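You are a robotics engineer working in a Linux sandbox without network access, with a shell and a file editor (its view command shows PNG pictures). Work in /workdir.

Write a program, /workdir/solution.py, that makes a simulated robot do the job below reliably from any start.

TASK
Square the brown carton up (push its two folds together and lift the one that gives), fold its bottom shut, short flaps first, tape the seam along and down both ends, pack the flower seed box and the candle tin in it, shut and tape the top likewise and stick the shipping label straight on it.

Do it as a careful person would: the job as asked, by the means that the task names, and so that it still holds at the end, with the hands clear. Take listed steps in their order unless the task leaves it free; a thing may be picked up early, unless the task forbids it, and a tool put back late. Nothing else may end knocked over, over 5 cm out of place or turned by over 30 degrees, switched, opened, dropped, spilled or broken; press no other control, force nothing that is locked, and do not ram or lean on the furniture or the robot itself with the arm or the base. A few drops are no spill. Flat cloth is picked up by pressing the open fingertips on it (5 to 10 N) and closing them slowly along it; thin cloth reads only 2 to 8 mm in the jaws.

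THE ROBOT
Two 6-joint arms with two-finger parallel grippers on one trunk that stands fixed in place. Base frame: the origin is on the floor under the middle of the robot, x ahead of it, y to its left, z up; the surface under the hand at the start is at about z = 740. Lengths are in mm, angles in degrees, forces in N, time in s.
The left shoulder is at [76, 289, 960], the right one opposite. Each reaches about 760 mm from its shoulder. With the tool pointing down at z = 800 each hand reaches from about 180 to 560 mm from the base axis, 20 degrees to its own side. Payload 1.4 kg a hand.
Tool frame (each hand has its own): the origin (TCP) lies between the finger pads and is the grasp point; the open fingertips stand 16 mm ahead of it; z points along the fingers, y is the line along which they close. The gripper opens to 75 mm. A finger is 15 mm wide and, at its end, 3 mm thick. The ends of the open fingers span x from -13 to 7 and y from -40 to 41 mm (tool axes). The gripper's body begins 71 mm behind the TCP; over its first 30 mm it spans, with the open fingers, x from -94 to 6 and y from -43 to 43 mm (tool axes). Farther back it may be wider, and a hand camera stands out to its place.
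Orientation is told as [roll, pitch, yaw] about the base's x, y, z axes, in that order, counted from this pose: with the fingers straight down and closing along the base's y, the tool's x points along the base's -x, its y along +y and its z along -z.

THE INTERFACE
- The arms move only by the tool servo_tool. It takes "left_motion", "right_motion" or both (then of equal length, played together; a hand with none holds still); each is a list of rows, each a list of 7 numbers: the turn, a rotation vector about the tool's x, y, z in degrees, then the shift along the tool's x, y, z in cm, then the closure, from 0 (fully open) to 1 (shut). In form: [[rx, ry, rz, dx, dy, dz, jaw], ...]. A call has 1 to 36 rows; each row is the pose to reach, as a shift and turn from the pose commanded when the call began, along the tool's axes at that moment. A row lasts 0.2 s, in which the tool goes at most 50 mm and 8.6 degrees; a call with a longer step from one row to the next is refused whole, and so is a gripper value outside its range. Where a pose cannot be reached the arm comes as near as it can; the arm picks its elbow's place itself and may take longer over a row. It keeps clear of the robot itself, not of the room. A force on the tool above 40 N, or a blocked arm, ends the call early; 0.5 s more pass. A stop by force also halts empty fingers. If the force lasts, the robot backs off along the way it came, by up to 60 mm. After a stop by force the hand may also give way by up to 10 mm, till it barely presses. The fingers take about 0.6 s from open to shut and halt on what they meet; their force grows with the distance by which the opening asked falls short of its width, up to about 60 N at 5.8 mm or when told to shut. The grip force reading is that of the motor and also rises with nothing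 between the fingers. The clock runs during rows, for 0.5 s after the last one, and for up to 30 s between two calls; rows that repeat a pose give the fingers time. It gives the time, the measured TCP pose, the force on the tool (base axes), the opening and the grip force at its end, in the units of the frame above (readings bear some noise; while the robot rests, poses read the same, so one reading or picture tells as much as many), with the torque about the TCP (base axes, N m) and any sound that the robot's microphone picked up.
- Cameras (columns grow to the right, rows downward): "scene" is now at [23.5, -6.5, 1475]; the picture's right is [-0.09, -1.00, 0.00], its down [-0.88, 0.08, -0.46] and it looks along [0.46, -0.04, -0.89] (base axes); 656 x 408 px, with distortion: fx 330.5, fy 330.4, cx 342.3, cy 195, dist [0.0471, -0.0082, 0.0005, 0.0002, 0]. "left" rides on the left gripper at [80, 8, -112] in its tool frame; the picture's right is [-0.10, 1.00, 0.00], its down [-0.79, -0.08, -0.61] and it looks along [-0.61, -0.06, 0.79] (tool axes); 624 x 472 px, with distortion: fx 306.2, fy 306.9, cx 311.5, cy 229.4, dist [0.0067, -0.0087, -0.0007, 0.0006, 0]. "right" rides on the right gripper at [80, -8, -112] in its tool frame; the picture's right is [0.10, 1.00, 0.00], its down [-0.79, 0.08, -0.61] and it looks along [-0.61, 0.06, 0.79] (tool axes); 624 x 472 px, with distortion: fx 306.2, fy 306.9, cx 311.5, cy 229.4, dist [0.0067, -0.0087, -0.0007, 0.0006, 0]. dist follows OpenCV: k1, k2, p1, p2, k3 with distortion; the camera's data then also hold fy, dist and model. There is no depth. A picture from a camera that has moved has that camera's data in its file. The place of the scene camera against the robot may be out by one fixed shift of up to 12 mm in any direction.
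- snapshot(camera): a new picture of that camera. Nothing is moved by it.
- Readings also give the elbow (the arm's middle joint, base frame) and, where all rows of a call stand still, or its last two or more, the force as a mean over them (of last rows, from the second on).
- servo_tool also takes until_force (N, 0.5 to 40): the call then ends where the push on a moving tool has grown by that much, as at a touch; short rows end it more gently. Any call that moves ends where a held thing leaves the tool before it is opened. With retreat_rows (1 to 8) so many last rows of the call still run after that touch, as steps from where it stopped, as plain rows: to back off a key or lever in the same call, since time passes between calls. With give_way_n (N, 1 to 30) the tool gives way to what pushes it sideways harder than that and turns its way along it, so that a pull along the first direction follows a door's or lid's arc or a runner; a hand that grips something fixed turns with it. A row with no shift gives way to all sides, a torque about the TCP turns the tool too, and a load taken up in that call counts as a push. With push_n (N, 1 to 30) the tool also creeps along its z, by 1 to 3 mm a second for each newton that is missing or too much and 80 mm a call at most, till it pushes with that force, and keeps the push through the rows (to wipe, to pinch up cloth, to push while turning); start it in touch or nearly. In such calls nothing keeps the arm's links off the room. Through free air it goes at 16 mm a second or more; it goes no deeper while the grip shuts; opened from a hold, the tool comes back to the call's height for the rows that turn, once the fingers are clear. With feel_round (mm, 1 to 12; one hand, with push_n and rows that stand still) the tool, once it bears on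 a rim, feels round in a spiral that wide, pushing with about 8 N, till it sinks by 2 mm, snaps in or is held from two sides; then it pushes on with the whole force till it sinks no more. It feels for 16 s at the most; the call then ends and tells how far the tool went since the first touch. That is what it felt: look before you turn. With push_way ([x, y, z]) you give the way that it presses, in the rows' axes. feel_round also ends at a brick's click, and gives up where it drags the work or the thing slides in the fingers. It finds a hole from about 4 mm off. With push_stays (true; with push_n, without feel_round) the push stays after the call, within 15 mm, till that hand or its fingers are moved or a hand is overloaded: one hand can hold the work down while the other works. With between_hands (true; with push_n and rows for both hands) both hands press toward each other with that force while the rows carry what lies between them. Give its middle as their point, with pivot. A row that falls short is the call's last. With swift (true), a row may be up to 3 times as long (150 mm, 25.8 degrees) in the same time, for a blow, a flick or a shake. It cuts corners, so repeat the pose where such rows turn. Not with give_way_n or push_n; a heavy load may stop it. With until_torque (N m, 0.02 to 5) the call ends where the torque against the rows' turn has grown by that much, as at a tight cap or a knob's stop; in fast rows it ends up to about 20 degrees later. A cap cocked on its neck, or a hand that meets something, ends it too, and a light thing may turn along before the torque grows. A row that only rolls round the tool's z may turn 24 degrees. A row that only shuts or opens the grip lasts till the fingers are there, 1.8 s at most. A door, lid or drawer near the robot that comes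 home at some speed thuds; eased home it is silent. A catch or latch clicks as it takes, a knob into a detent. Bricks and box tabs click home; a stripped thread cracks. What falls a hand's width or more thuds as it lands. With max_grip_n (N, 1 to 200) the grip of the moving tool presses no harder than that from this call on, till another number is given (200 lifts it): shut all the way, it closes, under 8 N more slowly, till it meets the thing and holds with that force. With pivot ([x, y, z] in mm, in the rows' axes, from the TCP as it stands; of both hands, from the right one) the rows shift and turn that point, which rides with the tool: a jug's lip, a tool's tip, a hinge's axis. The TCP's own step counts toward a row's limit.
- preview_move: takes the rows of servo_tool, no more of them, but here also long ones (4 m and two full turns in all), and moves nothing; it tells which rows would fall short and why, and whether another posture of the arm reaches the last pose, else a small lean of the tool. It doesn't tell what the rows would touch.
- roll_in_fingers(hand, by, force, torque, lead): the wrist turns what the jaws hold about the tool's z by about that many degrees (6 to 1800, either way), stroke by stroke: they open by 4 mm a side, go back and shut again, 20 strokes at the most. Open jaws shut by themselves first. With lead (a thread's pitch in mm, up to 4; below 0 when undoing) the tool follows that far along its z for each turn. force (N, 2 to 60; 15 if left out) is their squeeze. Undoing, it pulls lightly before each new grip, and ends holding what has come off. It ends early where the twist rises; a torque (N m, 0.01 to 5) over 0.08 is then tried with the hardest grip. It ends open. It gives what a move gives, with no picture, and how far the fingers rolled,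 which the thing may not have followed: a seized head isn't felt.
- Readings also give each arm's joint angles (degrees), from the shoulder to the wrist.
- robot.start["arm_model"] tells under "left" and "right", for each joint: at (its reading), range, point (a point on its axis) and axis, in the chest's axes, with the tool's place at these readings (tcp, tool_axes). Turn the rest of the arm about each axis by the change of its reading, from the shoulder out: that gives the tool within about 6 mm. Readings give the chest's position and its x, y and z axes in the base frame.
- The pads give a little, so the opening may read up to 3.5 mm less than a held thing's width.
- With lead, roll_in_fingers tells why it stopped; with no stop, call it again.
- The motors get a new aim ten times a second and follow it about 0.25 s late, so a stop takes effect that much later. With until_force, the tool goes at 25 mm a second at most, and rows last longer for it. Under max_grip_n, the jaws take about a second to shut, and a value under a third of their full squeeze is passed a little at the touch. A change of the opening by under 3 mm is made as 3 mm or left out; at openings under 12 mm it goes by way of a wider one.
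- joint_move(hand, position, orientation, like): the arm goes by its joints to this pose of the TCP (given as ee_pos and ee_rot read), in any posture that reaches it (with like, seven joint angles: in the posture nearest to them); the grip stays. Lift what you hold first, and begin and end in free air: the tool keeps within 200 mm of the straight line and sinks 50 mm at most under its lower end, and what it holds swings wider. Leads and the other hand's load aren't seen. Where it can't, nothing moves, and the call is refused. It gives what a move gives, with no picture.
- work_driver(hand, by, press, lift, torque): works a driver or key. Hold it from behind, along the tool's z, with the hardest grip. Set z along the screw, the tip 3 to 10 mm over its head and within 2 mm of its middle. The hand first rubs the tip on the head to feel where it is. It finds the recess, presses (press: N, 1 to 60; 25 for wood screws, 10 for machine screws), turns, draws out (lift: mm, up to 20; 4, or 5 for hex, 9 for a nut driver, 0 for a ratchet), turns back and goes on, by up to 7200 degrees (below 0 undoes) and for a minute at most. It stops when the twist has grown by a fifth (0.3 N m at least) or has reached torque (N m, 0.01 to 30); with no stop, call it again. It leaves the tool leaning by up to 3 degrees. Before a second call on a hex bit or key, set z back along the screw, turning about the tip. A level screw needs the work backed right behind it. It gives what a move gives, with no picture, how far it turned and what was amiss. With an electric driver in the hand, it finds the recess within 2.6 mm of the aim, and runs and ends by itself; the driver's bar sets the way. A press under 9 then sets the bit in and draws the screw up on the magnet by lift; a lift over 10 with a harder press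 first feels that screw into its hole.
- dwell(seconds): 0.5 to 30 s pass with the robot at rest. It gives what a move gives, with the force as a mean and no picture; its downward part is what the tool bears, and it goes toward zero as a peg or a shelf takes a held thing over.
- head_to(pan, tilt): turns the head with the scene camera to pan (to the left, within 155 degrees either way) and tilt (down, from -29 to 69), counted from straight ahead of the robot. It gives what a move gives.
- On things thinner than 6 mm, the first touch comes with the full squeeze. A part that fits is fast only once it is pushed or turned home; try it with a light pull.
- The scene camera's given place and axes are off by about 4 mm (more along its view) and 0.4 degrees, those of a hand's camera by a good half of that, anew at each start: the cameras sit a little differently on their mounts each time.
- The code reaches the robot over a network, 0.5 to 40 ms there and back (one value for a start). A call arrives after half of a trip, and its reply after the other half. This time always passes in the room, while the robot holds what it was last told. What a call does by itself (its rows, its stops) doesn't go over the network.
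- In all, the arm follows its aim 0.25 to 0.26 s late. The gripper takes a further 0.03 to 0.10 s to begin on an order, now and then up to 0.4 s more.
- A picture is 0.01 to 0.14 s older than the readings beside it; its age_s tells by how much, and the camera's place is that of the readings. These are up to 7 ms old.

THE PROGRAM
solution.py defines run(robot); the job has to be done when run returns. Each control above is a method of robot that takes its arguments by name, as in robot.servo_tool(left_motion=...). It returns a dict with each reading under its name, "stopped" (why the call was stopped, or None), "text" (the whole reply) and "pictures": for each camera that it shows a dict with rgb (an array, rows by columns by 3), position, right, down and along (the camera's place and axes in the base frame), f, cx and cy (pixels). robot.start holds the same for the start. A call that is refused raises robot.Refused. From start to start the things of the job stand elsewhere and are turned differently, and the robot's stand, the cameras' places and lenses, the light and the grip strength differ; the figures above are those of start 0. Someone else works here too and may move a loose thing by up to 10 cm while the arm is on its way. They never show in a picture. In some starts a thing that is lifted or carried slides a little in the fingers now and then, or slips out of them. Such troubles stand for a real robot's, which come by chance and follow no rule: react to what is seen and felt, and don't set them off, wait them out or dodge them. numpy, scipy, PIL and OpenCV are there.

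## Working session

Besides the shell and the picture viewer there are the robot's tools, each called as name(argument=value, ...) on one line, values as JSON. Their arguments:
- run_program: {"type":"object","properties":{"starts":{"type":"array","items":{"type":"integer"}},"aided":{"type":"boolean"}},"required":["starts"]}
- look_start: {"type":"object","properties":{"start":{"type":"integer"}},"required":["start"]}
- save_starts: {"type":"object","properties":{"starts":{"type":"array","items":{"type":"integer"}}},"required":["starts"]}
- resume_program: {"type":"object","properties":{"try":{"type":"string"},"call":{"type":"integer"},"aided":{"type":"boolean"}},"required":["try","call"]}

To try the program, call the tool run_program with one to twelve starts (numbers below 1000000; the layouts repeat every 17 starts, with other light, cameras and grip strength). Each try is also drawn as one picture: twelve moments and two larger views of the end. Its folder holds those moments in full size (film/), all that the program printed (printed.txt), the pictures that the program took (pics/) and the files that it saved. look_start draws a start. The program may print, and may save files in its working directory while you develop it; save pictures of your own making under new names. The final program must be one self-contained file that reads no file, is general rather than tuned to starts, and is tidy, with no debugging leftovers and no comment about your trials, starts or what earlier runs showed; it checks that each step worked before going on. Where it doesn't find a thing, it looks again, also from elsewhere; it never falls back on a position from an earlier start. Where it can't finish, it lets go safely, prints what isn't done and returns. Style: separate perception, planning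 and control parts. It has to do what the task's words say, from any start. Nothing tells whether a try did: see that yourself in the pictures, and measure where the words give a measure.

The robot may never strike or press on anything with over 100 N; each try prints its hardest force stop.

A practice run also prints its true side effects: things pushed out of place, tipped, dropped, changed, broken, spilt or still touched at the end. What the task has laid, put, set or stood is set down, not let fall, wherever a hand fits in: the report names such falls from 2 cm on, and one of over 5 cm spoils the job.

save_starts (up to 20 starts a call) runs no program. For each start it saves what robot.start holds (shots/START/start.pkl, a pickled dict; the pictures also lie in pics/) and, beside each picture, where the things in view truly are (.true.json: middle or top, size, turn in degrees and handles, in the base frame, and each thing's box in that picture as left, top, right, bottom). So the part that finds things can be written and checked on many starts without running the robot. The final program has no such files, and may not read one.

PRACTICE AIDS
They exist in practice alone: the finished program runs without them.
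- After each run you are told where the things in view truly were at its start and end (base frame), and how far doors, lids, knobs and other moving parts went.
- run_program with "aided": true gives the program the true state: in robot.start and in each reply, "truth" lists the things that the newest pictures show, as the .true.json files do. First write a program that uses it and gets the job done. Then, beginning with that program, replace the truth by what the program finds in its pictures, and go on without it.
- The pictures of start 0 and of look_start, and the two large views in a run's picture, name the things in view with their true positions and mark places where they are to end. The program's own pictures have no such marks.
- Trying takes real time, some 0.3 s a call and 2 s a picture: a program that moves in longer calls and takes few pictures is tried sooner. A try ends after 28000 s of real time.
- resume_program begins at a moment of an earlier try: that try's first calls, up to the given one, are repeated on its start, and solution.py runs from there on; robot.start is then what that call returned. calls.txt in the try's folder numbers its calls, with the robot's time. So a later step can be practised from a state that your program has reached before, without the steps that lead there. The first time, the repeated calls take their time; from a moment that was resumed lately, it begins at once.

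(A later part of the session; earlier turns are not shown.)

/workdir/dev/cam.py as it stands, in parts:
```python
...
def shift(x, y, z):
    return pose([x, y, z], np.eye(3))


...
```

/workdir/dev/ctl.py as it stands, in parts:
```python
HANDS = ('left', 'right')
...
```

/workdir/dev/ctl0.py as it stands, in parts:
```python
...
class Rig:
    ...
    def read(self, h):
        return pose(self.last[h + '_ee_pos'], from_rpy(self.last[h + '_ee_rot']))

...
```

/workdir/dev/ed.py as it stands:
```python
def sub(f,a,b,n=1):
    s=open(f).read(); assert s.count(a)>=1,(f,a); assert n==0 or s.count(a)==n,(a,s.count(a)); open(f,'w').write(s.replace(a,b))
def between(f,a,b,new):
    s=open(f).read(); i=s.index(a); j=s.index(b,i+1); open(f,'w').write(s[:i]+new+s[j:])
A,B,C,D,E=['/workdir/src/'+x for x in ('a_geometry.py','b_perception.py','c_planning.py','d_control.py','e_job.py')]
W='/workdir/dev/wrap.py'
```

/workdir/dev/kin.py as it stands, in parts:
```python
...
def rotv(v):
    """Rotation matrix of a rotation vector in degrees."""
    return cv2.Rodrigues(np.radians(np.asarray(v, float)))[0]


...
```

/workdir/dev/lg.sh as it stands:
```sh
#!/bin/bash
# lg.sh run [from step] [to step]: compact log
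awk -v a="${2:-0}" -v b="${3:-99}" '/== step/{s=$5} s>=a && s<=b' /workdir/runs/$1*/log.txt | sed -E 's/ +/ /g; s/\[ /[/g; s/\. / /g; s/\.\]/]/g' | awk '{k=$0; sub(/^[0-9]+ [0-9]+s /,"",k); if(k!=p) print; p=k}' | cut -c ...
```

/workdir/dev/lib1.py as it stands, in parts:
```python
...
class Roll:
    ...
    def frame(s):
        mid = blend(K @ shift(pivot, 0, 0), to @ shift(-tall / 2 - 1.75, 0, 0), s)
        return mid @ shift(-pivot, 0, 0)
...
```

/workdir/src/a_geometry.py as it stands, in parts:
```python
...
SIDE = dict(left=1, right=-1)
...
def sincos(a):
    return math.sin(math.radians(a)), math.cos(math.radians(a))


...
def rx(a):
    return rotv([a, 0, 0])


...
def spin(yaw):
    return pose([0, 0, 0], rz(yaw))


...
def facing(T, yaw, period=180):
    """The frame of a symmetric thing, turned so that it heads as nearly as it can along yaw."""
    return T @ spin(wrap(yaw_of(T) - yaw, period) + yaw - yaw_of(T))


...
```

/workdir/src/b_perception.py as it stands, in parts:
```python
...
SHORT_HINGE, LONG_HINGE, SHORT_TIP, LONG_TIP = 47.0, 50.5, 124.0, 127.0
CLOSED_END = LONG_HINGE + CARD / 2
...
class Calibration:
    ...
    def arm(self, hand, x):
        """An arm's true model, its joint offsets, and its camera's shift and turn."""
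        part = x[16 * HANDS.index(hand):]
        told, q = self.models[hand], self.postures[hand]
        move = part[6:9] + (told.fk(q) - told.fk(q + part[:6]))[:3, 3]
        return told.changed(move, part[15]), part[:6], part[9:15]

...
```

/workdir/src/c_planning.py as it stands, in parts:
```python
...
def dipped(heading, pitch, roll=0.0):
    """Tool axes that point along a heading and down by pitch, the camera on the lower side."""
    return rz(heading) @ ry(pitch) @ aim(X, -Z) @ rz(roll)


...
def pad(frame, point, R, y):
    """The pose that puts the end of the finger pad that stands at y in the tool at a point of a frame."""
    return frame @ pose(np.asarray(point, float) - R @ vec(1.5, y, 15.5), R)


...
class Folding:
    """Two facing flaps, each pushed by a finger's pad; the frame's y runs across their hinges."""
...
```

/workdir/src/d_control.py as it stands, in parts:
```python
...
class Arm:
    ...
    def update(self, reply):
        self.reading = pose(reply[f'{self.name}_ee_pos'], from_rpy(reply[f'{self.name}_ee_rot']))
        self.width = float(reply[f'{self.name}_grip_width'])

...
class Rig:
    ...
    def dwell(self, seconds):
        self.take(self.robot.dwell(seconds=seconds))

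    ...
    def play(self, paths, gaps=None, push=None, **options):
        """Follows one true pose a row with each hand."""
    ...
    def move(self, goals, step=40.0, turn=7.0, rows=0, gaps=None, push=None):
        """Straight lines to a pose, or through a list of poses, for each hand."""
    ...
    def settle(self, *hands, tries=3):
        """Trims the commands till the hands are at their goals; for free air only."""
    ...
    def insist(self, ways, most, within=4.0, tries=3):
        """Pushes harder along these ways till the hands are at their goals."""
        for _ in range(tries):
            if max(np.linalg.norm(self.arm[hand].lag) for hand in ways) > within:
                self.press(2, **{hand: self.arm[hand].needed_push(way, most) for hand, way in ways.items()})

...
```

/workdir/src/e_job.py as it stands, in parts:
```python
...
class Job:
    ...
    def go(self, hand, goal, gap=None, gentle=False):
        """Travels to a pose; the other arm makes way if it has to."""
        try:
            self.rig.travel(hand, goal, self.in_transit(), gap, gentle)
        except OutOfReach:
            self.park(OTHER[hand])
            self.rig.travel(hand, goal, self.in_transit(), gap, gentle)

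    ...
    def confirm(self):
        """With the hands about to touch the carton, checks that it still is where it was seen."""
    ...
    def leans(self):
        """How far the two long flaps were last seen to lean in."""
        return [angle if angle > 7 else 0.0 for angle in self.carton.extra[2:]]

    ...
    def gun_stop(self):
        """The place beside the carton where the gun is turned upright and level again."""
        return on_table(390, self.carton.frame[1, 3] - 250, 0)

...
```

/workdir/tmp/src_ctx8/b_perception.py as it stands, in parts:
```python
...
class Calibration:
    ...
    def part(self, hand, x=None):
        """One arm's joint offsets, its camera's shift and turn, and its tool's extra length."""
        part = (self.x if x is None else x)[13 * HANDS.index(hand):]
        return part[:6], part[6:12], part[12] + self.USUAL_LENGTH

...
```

```bash
cd /workdir && dev/lg.sh 087_start48 16 16 | grep -v "refit\| pic " | cut -d' ' -f1,3- | cut -c1-120 | head -48
```

```text
1161 == step 16 stick the label on
1161 find carton [426.7 -111.8 13.7] [93 89 79 84] q0.95
1161 find shipping label [657.1 17.5 -4.6] [] q0.94 true [657 19 -95]
1167 approach right shipping label [660.8 24.1 -4.7]
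1169 label [654.3 21.7 -4.9] z 5.1
1181 grip right 0.0
1186 find carton [426.1 -112.1 13.7] [93 90 75 84] q0.96
1272 find carton [427.2 -112.1 13.6] [93 88 88 85] q0.95
1272 find shipping label [657.1 17.4 -4.6] [] q0.94 true [657 19 -95]
1282 approach right shipping label [661.8 25 -4.9]
1284 label [654.3 22.6 -5 ] z 5.0
1296 grip right 0.0
1301 find carton [426.5 -112.6 13.8] [93 91 76 84] q0.96
1377 find carton [426.8 -112.7 13.7] [93 89 76 84] q0.96
1377 find shipping label [657.5 17.2 -4.3] [] q0.93 true [657 19 -95]
1387 approach right shipping label [663 23.5 -4.9]
1389 label [655 21 -5] z 5.9
1397 grip right 0.5
1402 find carton [426.7 -112.6 13.9] [93 91 76 85] q0.96
1486 find carton [432.5 -111.3 13.7] [93 89 76 85] q0.69
1486 !! end [1486, 1499.8]
```

```bash
cd /workdir
cat > tmp/e.py <<'E'
exec(open('/workdir/dev/ed.py').read())
between(C,'class Folding:','def flap_grips','''class Folding:
    """Two facing flaps and a finger's pad at each; the frame's y runs across their hinges.

    A hand's role is to push its flap over, to back the carton at the foot of its flap, or to hold its flap down.
    """

    def __init__(self, carton, short, upright, leans=(0, 0)):
        self.short, self.leans, self.roles = short, dict(zip(HANDS, leans)), dict.fromkeys(HANDS, 'push')
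        self.frame = facing(carton @ spin(90 if short else 0), 0)
        self.half = 110.0 if short else 75.0
        self.hinge = (CLOSED_END if upright else LONG_TIP) + (SHORT_HINGE if short else LONG_HINGE)
        self.marks = (0, 20, 35, 50, 65, *((90, 115, 140, 158) if short else (88,)))

    def angle(self, hand, mark):
        """A flap that leans to begin with keeps ahead of the mark."""
        return mark + np.interp(mark, (0, self.marks[-1]), (self.leans[hand], 0))

    def touch(self, hand, mark):
        """The flap's angle, the pad's distance from the hinge, the hand's outward lean and the jaws' opening."""
        if self.roles[hand] == 'back':
            return self.leans[hand] + 2 * min(mark, 0), 25, 12, 42
        if self.roles[hand] == 'hold':
            return 89, 40, np.interp(mark, (40, 75), (12, 28)), 10
        angle = self.angle(hand, mark)
        return (angle, np.interp(angle, (35, 75), (54 if self.short else 58, 48)), np.interp(angle, (0, 80, 110, 150), (12, 28, 25, 3)),
                np.interp(angle, (90, 125) if self.short else (68, 105), (42, 10)))

    def gap(self, hand, mark):
        return self.touch(hand, mark)[3]

    def at(self, hand, mark):
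        side, (angle, radius, lean, gap) = SIDE[hand], self.touch(hand, mark)
        s, c = sincos(angle)
        across = self.half - radius * s + 4 * c - np.interp(angle, (90, 150), (0, 3))
        R = rx(-side * lean) @ dipped(0, 70 if self.short else 58)
        return pad(self.frame, (-8, side * across, self.hinge + radius * c + 4 * s), R, side * gap / 2)

    def way(self, hand, mark):
        return self.frame[:3, :3] @ rx(SIDE[hand] * self.angle(hand, mark)) @ (-SIDE[hand] * Y)

    def balanced(self, pushes):
        """Adds the push with which a hand that backs or holds keeps the carton in place."""
        against = -sum(pushes.values()) @ self.frame[:3, 1] * self.frame[:3, 1]
        helping = dict(back=0.85 * against, hold=0.6 * against - 13 * Z)
        return {hand: pushes[hand] if hand in pushes else helping[role] for hand, role in self.roles.items()}

    def ready(self, hand):
        return shift(0, 0, 35) @ self.at(hand, -15)

    def key_poses(self, hand):
        return [self.ready(hand)] + [self.at(hand, mark) for mark in np.linspace(-12, self.marks[-1], 6)]


''')
between(E,'    def fold(self, fold):','    def gun_stop(self','''    def bend(self, fold, **roles):
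        """Pushes flaps over step by step, harder where a hand stays behind; tells whether they went all the way."""
        rig = self.rig
        fold.roles.update(roles)
        pushing = [hand for hand in HANDS if fold.roles[hand] == 'push']
        for mark in (-8, 0):
            rig.move({hand: fold.at(hand, mark) for hand in HANDS}, 12, rows=2, gaps={hand: fold.gap(hand, mark) for hand in HANDS},
                     push=fold.balanced(dict.fromkeys(pushing, 0 * Z)))
        pushes = {hand: (4.5 if fold.short else 7) * fold.way(hand, 0) for hand in pushing}
        for begin, end in zip(fold.marks, fold.marks[1:]):
            marks = np.linspace(begin, end, int((end - begin) / 5) + 1)[1:]
            ways = {hand: fold.way(hand, end) for hand in pushing}
            pushes = {hand: rotv(SIDE[hand] * (end - begin) * fold.frame[:3, 0]) @ pushes[hand] for hand in pushing}
            rig.play(*[{hand: [part(hand, mark) for mark in marks] for hand in HANDS} for part in (fold.at, fold.gap)], fold.balanced(pushes))
            rig.insist(ways, 9 if fold.short else 12, fold.balanced)
            pushes = {hand: rig.arm[hand].push for hand in pushing}
            behind = {hand: rig.arm[hand].lag @ ways[hand] for hand in pushing}
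            stuck = max(behind.values()) > (22 if end > 150 else 14)
            if stuck:
                break
        fold.leans.update({hand: max(0.6 * (fold.angle(hand, end) - behind[hand] - 8), fold.leans[hand]) for hand in pushing})
        return not stuck

    def fold(self, fold):
        """Folds the short flaps together, the long ones in turn, and holds them a while, as the creases set slowly."""
        rig = self.rig
        ready = {hand: fold.ready(hand) for hand in HANDS}
        for hand in HANDS[::-1]:
            self.go(hand, ready[hand], fold.gap(hand, -15))
        rig.settle(*HANDS, tries=1)
        self.confirm()
        rig.move({hand: fold.at(hand, -12) for hand in HANDS})
        rig.settle(*HANDS)
        first, second = sorted(HANDS[::-1], key=lambda hand: -fold.leans[hand])
        turns = [{}] if fold.short else [{second: 'back'}, {first: 'hold', second: 'push'}]
        done = all(self.bend(fold, **roles) for roles in turns)
        plain = Folding(self.carton.frame, fold.short, self.state == 'upright')
        if done:
            rig.dwell(20 if fold.short else 6)
            rig.play({hand: [plain.at(hand, mark) for mark in np.linspace(fold.marks[-1], 70, 9)[1:]] for hand in HANDS},
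                     dict.fromkeys(HANDS, 10), dict.fromkeys(HANDS, 0 * Z))
        return done

''')
E
echo
```

```text
(no output)
```

```bash
cd /workdir && wc -l src/*.py && cat tmp/e.py && cat dev/mk.sh && cat dev/ed.py
```

```text
   251 src/a_geometry.py
   572 src/b_perception.py
   513 src/c_planning.py
   241 src/d_control.py
   923 src/e_job.py
  2500 total
exec(open('/workdir/dev/ed.py').read())
between(C,'class Folding:','def flap_grips','''class Folding:
    """Two facing flaps and a finger's pad at each; the frame's y runs across their hinges.

    A hand's role is to push its flap over, to back the carton at the foot of its flap, or to hold its flap down.
    """

    def __init__(self, carton, short, upright, leans=(0, 0)):
        self.short, self.leans, self.roles = short, dict(zip(HANDS, leans)), dict.fromkeys(HANDS, 'push')
        self.frame = facing(carton @ spin(90 if short else 0), 0)
        self.half = 110.0 if short else 75.0
        self.hinge = (CLOSED_END if upright else LONG_TIP) + (SHORT_HINGE if short else LONG_HINGE)
        self.marks = (0, 20, 35, 50, 65, *((90, 115, 140, 158) if short else (88,)))

    def angle(self, hand, mark):
        """A flap that leans to begin with keeps ahead of the mark."""
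        return mark + np.interp(mark, (0, self.marks[-1]), (self.leans[hand], 0))

    def touch(self, hand, mark):
        """The flap's angle, the pad's distance from the hinge, the hand's outward lean and the jaws' opening."""
        if self.roles[hand] == 'back':
            return self.leans[hand] + 2 * min(mark, 0), 25, 12, 42
        if self.roles[hand] == 'hold':
            return 89, 40, np.interp(mark, (40, 75), (12, 28)), 10
        angle = self.angle(hand, mark)
        return (angle, np.interp(angle, (35, 75), (54 if self.short else 58, 48)), np.interp(angle, (0, 80, 110, 150), (12, 28, 25, 3)),
                np.interp(angle, (90, 125) if self.short else (68, 105), (42, 10)))

    def gap(self, hand, mark):
        return self.touch(hand, mark)[3]

    def at(self, hand, mark):
        side, (angle, radius, lean, gap) = SIDE[hand], self.touch(hand, mark)
        s, c = sincos(angle)
        across = self.half - radius * s + 4 * c - np.interp(angle, (90, 150), (0, 3))
        R = rx(-side * lean) @ dipped(0, 70 if self.short else 58)
        return pad(self.frame, (-8, side * across, self.hinge + radius * c + 4 * s), R, side * gap / 2)

    def way(self, hand, mark):
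        return self.frame[:3, :3] @ rx(SIDE[hand] * self.angle(hand, mark)) @ (-SIDE[hand] * Y)

    def balanced(self, pushes):
        """Adds the push with which a hand that backs or holds keeps the carton in place."""
        against = -sum(pushes.values()) @ self.frame[:3, 1] * self.frame[:3, 1]
        helping = dict(back=0.85 * against, hold=0.6 * against - 13 * Z)
        return {hand: pushes[hand] if hand in pushes else helping[role] for hand, role in self.roles.items()}

    def ready(self, hand):
        return shift(0, 0, 35) @ self.at(hand, -15)

    def key_poses(self, hand):
        return [self.ready(hand)] + [self.at(hand, mark) for mark in np.linspace(-12, self.marks[-1], 6)]


''')
between(E,'    def fold(self, fold):','    def gun_stop(self','''    def bend(self, fold, **roles):
        """Pushes flaps over step by step, harder where a hand stays behind; tells whether they went all the way."""
        rig = self.rig
        fold.roles.update(roles)
        pushing = [hand for hand in HANDS if fold.roles[hand] == 'push']
        for mark in (-8, 0):
            rig.move({hand: fold.at(hand, mark) for hand in HANDS}, 12, rows=2, gaps={hand: fold.gap(hand, mark) for hand in HANDS},
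                     push=fold.balanced(dict.fromkeys(pushing, 0 * Z)))
        pushes = {hand: (4.5 if fold.short else 7) * fold.way(hand, 0) for hand in pushing}
        for begin, end in zip(fold.marks, fold.marks[1:]):
            marks = np.linspace(begin, end, int((end - begin) / 5) + 1)[1:]
            ways = {hand: fold.way(hand, end) for hand in pushing}
            pushes = {hand: rotv(SIDE[hand] * (end - begin) * fold.frame[:3, 0]) @ pushes[hand] for hand in pushing}
            rig.play(*[{hand: [part(hand, mark) for mark in marks] for hand in HANDS} for part in (fold.at, fold.gap)], fold.balanced(pushes))
            rig.insist(ways, 9 if fold.short else 12, fold.balanced)
            pushes = {hand: rig.arm[hand].push for hand in pushing}
            behind = {hand: rig.arm[hand].lag @ ways[hand] for hand in pushing}
            stuck = max(behind.values()) > (22 if end > 150 else 14)
            if stuck:
                break
        fold.leans.update({hand: max(0.6 * (fold.angle(hand, end) - behind[hand] - 8), fold.leans[hand]) for hand in pushing})
        return not stuck

    def fold(self, fold):
        """Folds the short flaps together, the long ones in turn, and holds them a while, as the creases set slowly."""
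        rig = self.rig
        ready = {hand: fold.ready(hand) for hand in HANDS}
        for hand in HANDS[::-1]:
            self.go(hand, ready[hand], fold.gap(hand, -15))
        rig.settle(*HANDS, tries=1)
        self.confirm()
        rig.move({hand: fold.at(hand, -12) for hand in HANDS})
        rig.settle(*HANDS)
        first, second = sorted(HANDS[::-1], key=lambda hand: -fold.leans[hand])
        turns = [{}] if fold.short else [{second: 'back'}, {first: 'hold', second: 'push'}]
        done = all(self.bend(fold, **roles) for roles in turns)
        plain = Folding(self.carton.frame, fold.short, self.state == 'upright')
        if done:
            rig.dwell(20 if fold.short else 6)
            rig.play({hand: [plain.at(hand, mark) for mark in np.linspace(fold.marks[-1], 70, 9)[1:]] for hand in HANDS},
                     dict.fromkeys(HANDS, 10), dict.fromkeys(HANDS, 0 * Z))
        return done

''')
#!/bin/bash
# mk.sh last verbose_steps(comma list) [resume pkl] [extra.py] | mk.sh final
cd /workdir
if [ "$1" = final ]; then cat src/[a-e]_*.py > solution.py; else
(cat src/[a-e]_*.py; echo "LAST, VERBOSE, RESUME = $1, [$2], '/workdir/runs/$3'"; cat dev/wrap.py $4) > solution.py; fi
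python3 -m py_compile solution.py; python3 -m pyflakes solution.py 2>/dev/null | head
def sub(f,a,b,n=1):
    s=open(f).read(); assert s.count(a)>=1,(f,a); assert n==0 or s.count(a)==n,(a,s.count(a)); open(f,'w').write(s.replace(a,b))
def between(f,a,b,new):
    s=open(f).read(); i=s.index(a); j=s.index(b,i+1); open(f,'w').write(s[:i]+new+s[j:])
A,B,C,D,E=['/workdir/src/'+x for x in ('a_geometry.py','b_perception.py','c_planning.py','d_control.py','e_job.py')]
W='/workdir/dev/wrap.py'
```

```bash
cd /workdir && cat src/d_control.py
```

```text
# ========================================================================================= control

class OutOfReach(Trouble):
    """A move was not made because an arm would have fallen short."""


class Arm:
    """State of one arm: what was commanded, what is read, and the calibration between them."""
    FRICTION = vec(0.2, 0.6, 0.6, 0.35, 0.35, 0.4)
    STIFFNESS = np.radians(vec(80, 80, 80, 10, 10, 10))

    def __init__(self, name, start):
        self.name = name
        self.model = self.told = ArmModel(start['arm_model'][name], np.array(start['chest position']))
        self.offset, self.trim = np.zeros(6), np.zeros(6)
        self.carry()
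        self.update(start)
        self.forget()
        self.gap, self.gripping = self.width, False

    def update(self, reply):
        self.reading = pose(reply[f'{self.name}_ee_pos'], from_rpy(reply[f'{self.name}_ee_rot']))
        self.width = float(reply[f'{self.name}_grip_width'])

    def calibrate(self, calibration):
        self.model, self.offset, _ = calibration.arm(self.name, calibration.x)
        self.goal = self.pose

    def carry(self, balls=NOTHING, load=(0, 0, 0, 0), point=(0, 0, 14)):
        """Tells the shape and the weight (place, N) of what the tool holds, and the point with which it pushes."""
        self.carried, self.load, self.point = balls, vec(*load), vec(*point)

    def forget(self):
        self.command, self.goal, self.lead, self.push = self.reading, self.pose, np.zeros(6), np.zeros(3)

    def learn(self):
        """Takes what the joints lack of their goals into the trim."""
        error = self.model.ik(self.goal) - self.q
        self.trim = np.clip(self.trim + 0.8 * error, -2.5, 2.5)
        self.lead = np.clip(self.lead + 1.5 * error, -self.FRICTION, self.FRICTION)

    def needed_push(self, way, most):
        """The push, mainly along a way, that would bring the tool's point to its goal against a steady resistance."""
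        J = self.model.jacobian(self.q, self.point)
        compliance = J.T @ (J / self.STIFFNESS[:, None]) / (1000 * math.radians(1))
        force = self.push + 0.8 * np.linalg.solve(compliance, self.lag)
        aside = force - force @ way * way
        along = self.push @ way + 0.8 * self.lag @ way / (way @ compliance @ way)
        return np.clip(along, 0, most) * way + aside * 3.5 / max(np.linalg.norm(aside), 3.5)

    @property
    def lag(self):
        return apply(self.goal, self.point) - apply(self.pose, self.point)

    @property
    def q(self):
        return self.told.ik(self.reading) + self.offset

    @property
    def pose(self):
        return self.model.fk(self.q)

    def as_obstacle(self):
        return OtherArm(self.model, self.q, self.width, self.carried)

    def commands(self, path, push):
        """What to command so that the tool truly follows the path, against its friction and a growing push."""
        before, out = self.model.ik(self.goal), []
        for q, force in zip(self.model.ik(np.array(path)), np.linspace(self.push, push, len(path) + 1)[1:]):
            self.lead = np.clip(self.lead + 3 * (q - before), -self.FRICTION, self.FRICTION)
            before = q
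            torques = self.model.torques(q, force, self.point) + self.model.torques(q, self.load[3] * Z, self.load[:3])
            out.append(q - self.offset + self.lead + self.trim + torques / self.STIFFNESS)
        self.goal, self.push = path[-1], np.array(push, float)
        return list(self.told.fk(np.clip(out, self.told.lo + 1, self.told.hi - 1)))


class Rig:
    """Moves both arms along paths of true poses, and takes pictures."""

    def __init__(self, robot):
        self.robot = robot
        self.arm = {hand: Arm(hand, robot.start) for hand in HANDS}
        self.left, self.right = self.arm['left'], self.arm['right']
        self.calibration = Calibration({hand: arm.told for hand, arm in self.arm.items()})
        self.sounds = []

    def take(self, reply):
        self.sounds += str(reply.get('heard') or '').replace(',', ' ').split()
        for arm in self.arm.values():
            arm.update(reply)
        return reply

    def dwell(self, seconds):
        self.take(self.robot.dwell(seconds=seconds))

    def come_to_rest(self):
        for _ in range(5):
            before = [arm.reading for arm in self.arm.values()]
            self.dwell(0.5)
            if all(apart(T, arm.reading) < 0.8 for T, arm in zip(before, self.arm.values())):
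                break

    def held_up(self, hand, by):
        """Tells whether a hand stays that far from its goal, also when it has stopped swinging."""
        if np.linalg.norm(self.arm[hand].lag) > by:
            self.come_to_rest()
        return np.linalg.norm(self.arm[hand].lag) > by

    def look(self, camera='scene', with_loads=False):
        """Takes a picture and blanks the arms in it, and what they carry unless that is to be seen."""
        if camera in HANDS or with_loads:
            self.come_to_rest()
        picture = self.robot.snapshot(camera=camera)['pictures'][camera]
        view = View(picture, camera, self.arm[camera].reading if camera in HANDS else None)
        view.T = self.calibration.camera(view)
        for hand, arm in self.arm.items():
            view.hide(arm_solids(arm.model, arm.q, arm.width, NOTHING if with_loads else arm.carried, hand == camera))
        return view

    def send(self, commands, gaps, strict=False, **options):
        """Plays commanded poses. A strict move is left out if it would fall short."""
        before, rows = {hand: self.arm[hand].command for hand in commands}, []
        for i in range(len(next(iter(commands.values())))):
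            parts = max(len(line(before[hand], path[i], 49, 8.4)) for hand, path in commands.items())
            rows += [{hand: (blend(before[hand], path[i], (k + 1) / parts), gaps[hand][i]) for hand, path in commands.items()}
                     for k in range(parts)]
            before = {hand: path[i] for hand, path in commands.items()}
        for first in range(0, len(rows), 36):
            chunk = rows[first:first + 36]
            motions = {f'{hand}_motion': [self.row(hand, *row[hand]) for row in chunk] for hand in commands}
            short = 'fall short' in self.robot.preview_move(**motions)['text']
            if short and strict:
                for hand in commands:
                    self.arm[hand].goal = self.arm[hand].pose
                raise OutOfReach('an arm has no free way')
            for hand in commands:
                self.arm[hand].command, self.arm[hand].gap = chunk[-1][hand]
            stopped = str(self.take(self.robot.servo_tool(**motions, **options))['stopped'] or '')
            let_go = re.search(r'row (\d+) \((\w+) hand\): the held thing left', stopped)
            harmless = not stopped or let_go and not self.arm[let_go[2]].gripping
            if let_go:
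                self.arm[let_go[2]].gripping = False
            if stopped or short:
                for hand in commands:
                    self.resync(hand, harmless)
            if not harmless:
                raise Trouble(stopped.split(';')[0])
            if stopped:
                rest = rows[first + int(let_go[1]) - 1:]
                return self.send(*[{hand: [row[hand][i] for row in rest] for hand in commands} for i in (0, 1)], **options)

    def row(self, hand, command, gap):
        step = inv(self.arm[hand].command) @ command
        return [float(x) for x in (*logr(step[:3, :3]), *step[:3, 3] / 10, np.clip(1 - gap / OPENING, 0, 1))]

    def resync(self, hand, keep_goal):
        """Makes the commanded pose known again after a move that did not end as told."""
        arm = self.arm[hand]
        goal, push = arm.goal, arm.push
        arm.forget()
        try:
            self.take(self.robot.joint_move(hand=hand, position=arm.command[:3, 3].tolist(),
                                            orientation=to_rpy(arm.command[:3, :3]).tolist()))
        except self.robot.Refused:
            pass
        if keep_goal:
            arm.goal, arm.push = goal, push

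    def play(self, paths, gaps=None, push=None, **options):
        """Follows one true pose a row with each hand."""
        n = max(len(path) for path in paths.values())
        commands, opening = {}, {}
        for hand, path in paths.items():
            arm = self.arm[hand]
            commands[hand] = arm.commands(list(path) + [path[-1]] * (n - len(path)), (push or {}).get(hand, arm.push))
            opening[hand] = np.broadcast_to((gaps or {}).get(hand, arm.gap), n)
        self.send(commands, opening, **options)

    def move(self, goals, step=40.0, turn=7.0, rows=0, gaps=None, push=None):
        """Straight lines to a pose, or through a list of poses, for each hand."""
        paths = {}
        for hand, stops in goals.items():
            before, paths[hand] = self.arm[hand].goal, []
            for T in stops if isinstance(stops, list) else [stops]:
                paths[hand] += line(before, T, step, turn, rows)
                before = T
        self.play(paths, gaps, push)

    def press(self, rows=3, **forces):
        """Changes the hands' pushes where they stand."""
        self.play({hand: [self.arm[hand].goal] * rows for hand in forces}, push=forces)

    def travel(self, hand, goal, obstacles, gap=None, gentle=False):
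        """Goes to a pose through free air."""
        arm = self.arm[hand]
        gap = arm.gap if gap is None else gap
        balls = np.vstack([hand_balls(max(gap, arm.width)), arm.carried])
        obstacles = [*obstacles, *BODY, self.arm[OTHER[hand]].as_obstacle()]
        for margin in (25, 45, 70):
            way, miss = find_route(arm, arm.model.ik(arm.goal), arm.model.ik(goal), balls, obstacles, margin)
            if miss > margin:
                break
            try:
                rows = rows_along(arm.model, way, *((25, 5) if gentle else (40, 7)))
                return self.play({hand: rows}, {hand: gap}, {hand: 0 * Z}, strict=True)
            except OutOfReach:
                pass
        raise OutOfReach(f'the {hand} arm has no free way')

    def settle(self, *hands, tries=3):
        """Trims the commands till the hands are at their goals; for free air only."""
        for _ in range(tries):
            off = {self.arm[hand]: (self.arm[hand].lag, self.arm[hand].trim) for hand in hands
                   if np.linalg.norm(self.arm[hand].lag) > 1.5}
            if not off:
                break
            for arm in off:
                arm.learn()
            self.play({arm.name: [arm.goal] for arm in off})
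            for arm, (lag, trim) in off.items():
                if np.linalg.norm(lag) > 8 and arm.lag @ lag > 0.85 * lag @ lag:
                    arm.trim = trim
                    raise Trouble(f'the {arm.name} hand is held up by something')

    def insist(self, ways, most, within=4.0, tries=3):
        """Pushes harder along these ways till the hands are at their goals."""
        for _ in range(tries):
            if max(np.linalg.norm(self.arm[hand].lag) for hand in ways) > within:
                self.press(2, **{hand: self.arm[hand].needed_push(way, most) for hand, way in ways.items()})

    def jaws(self, hand, gap, rows=4, **options):
        self.arm[hand].gripping = False
        self.send({hand: [self.arm[hand].command] * rows}, {hand: [gap] * rows}, **options)

    def grip(self, hand, force):
        self.jaws(hand, 0, 7, max_grip_n=force)
        self.arm[hand].gripping = True
        return self.arm[hand].width
```

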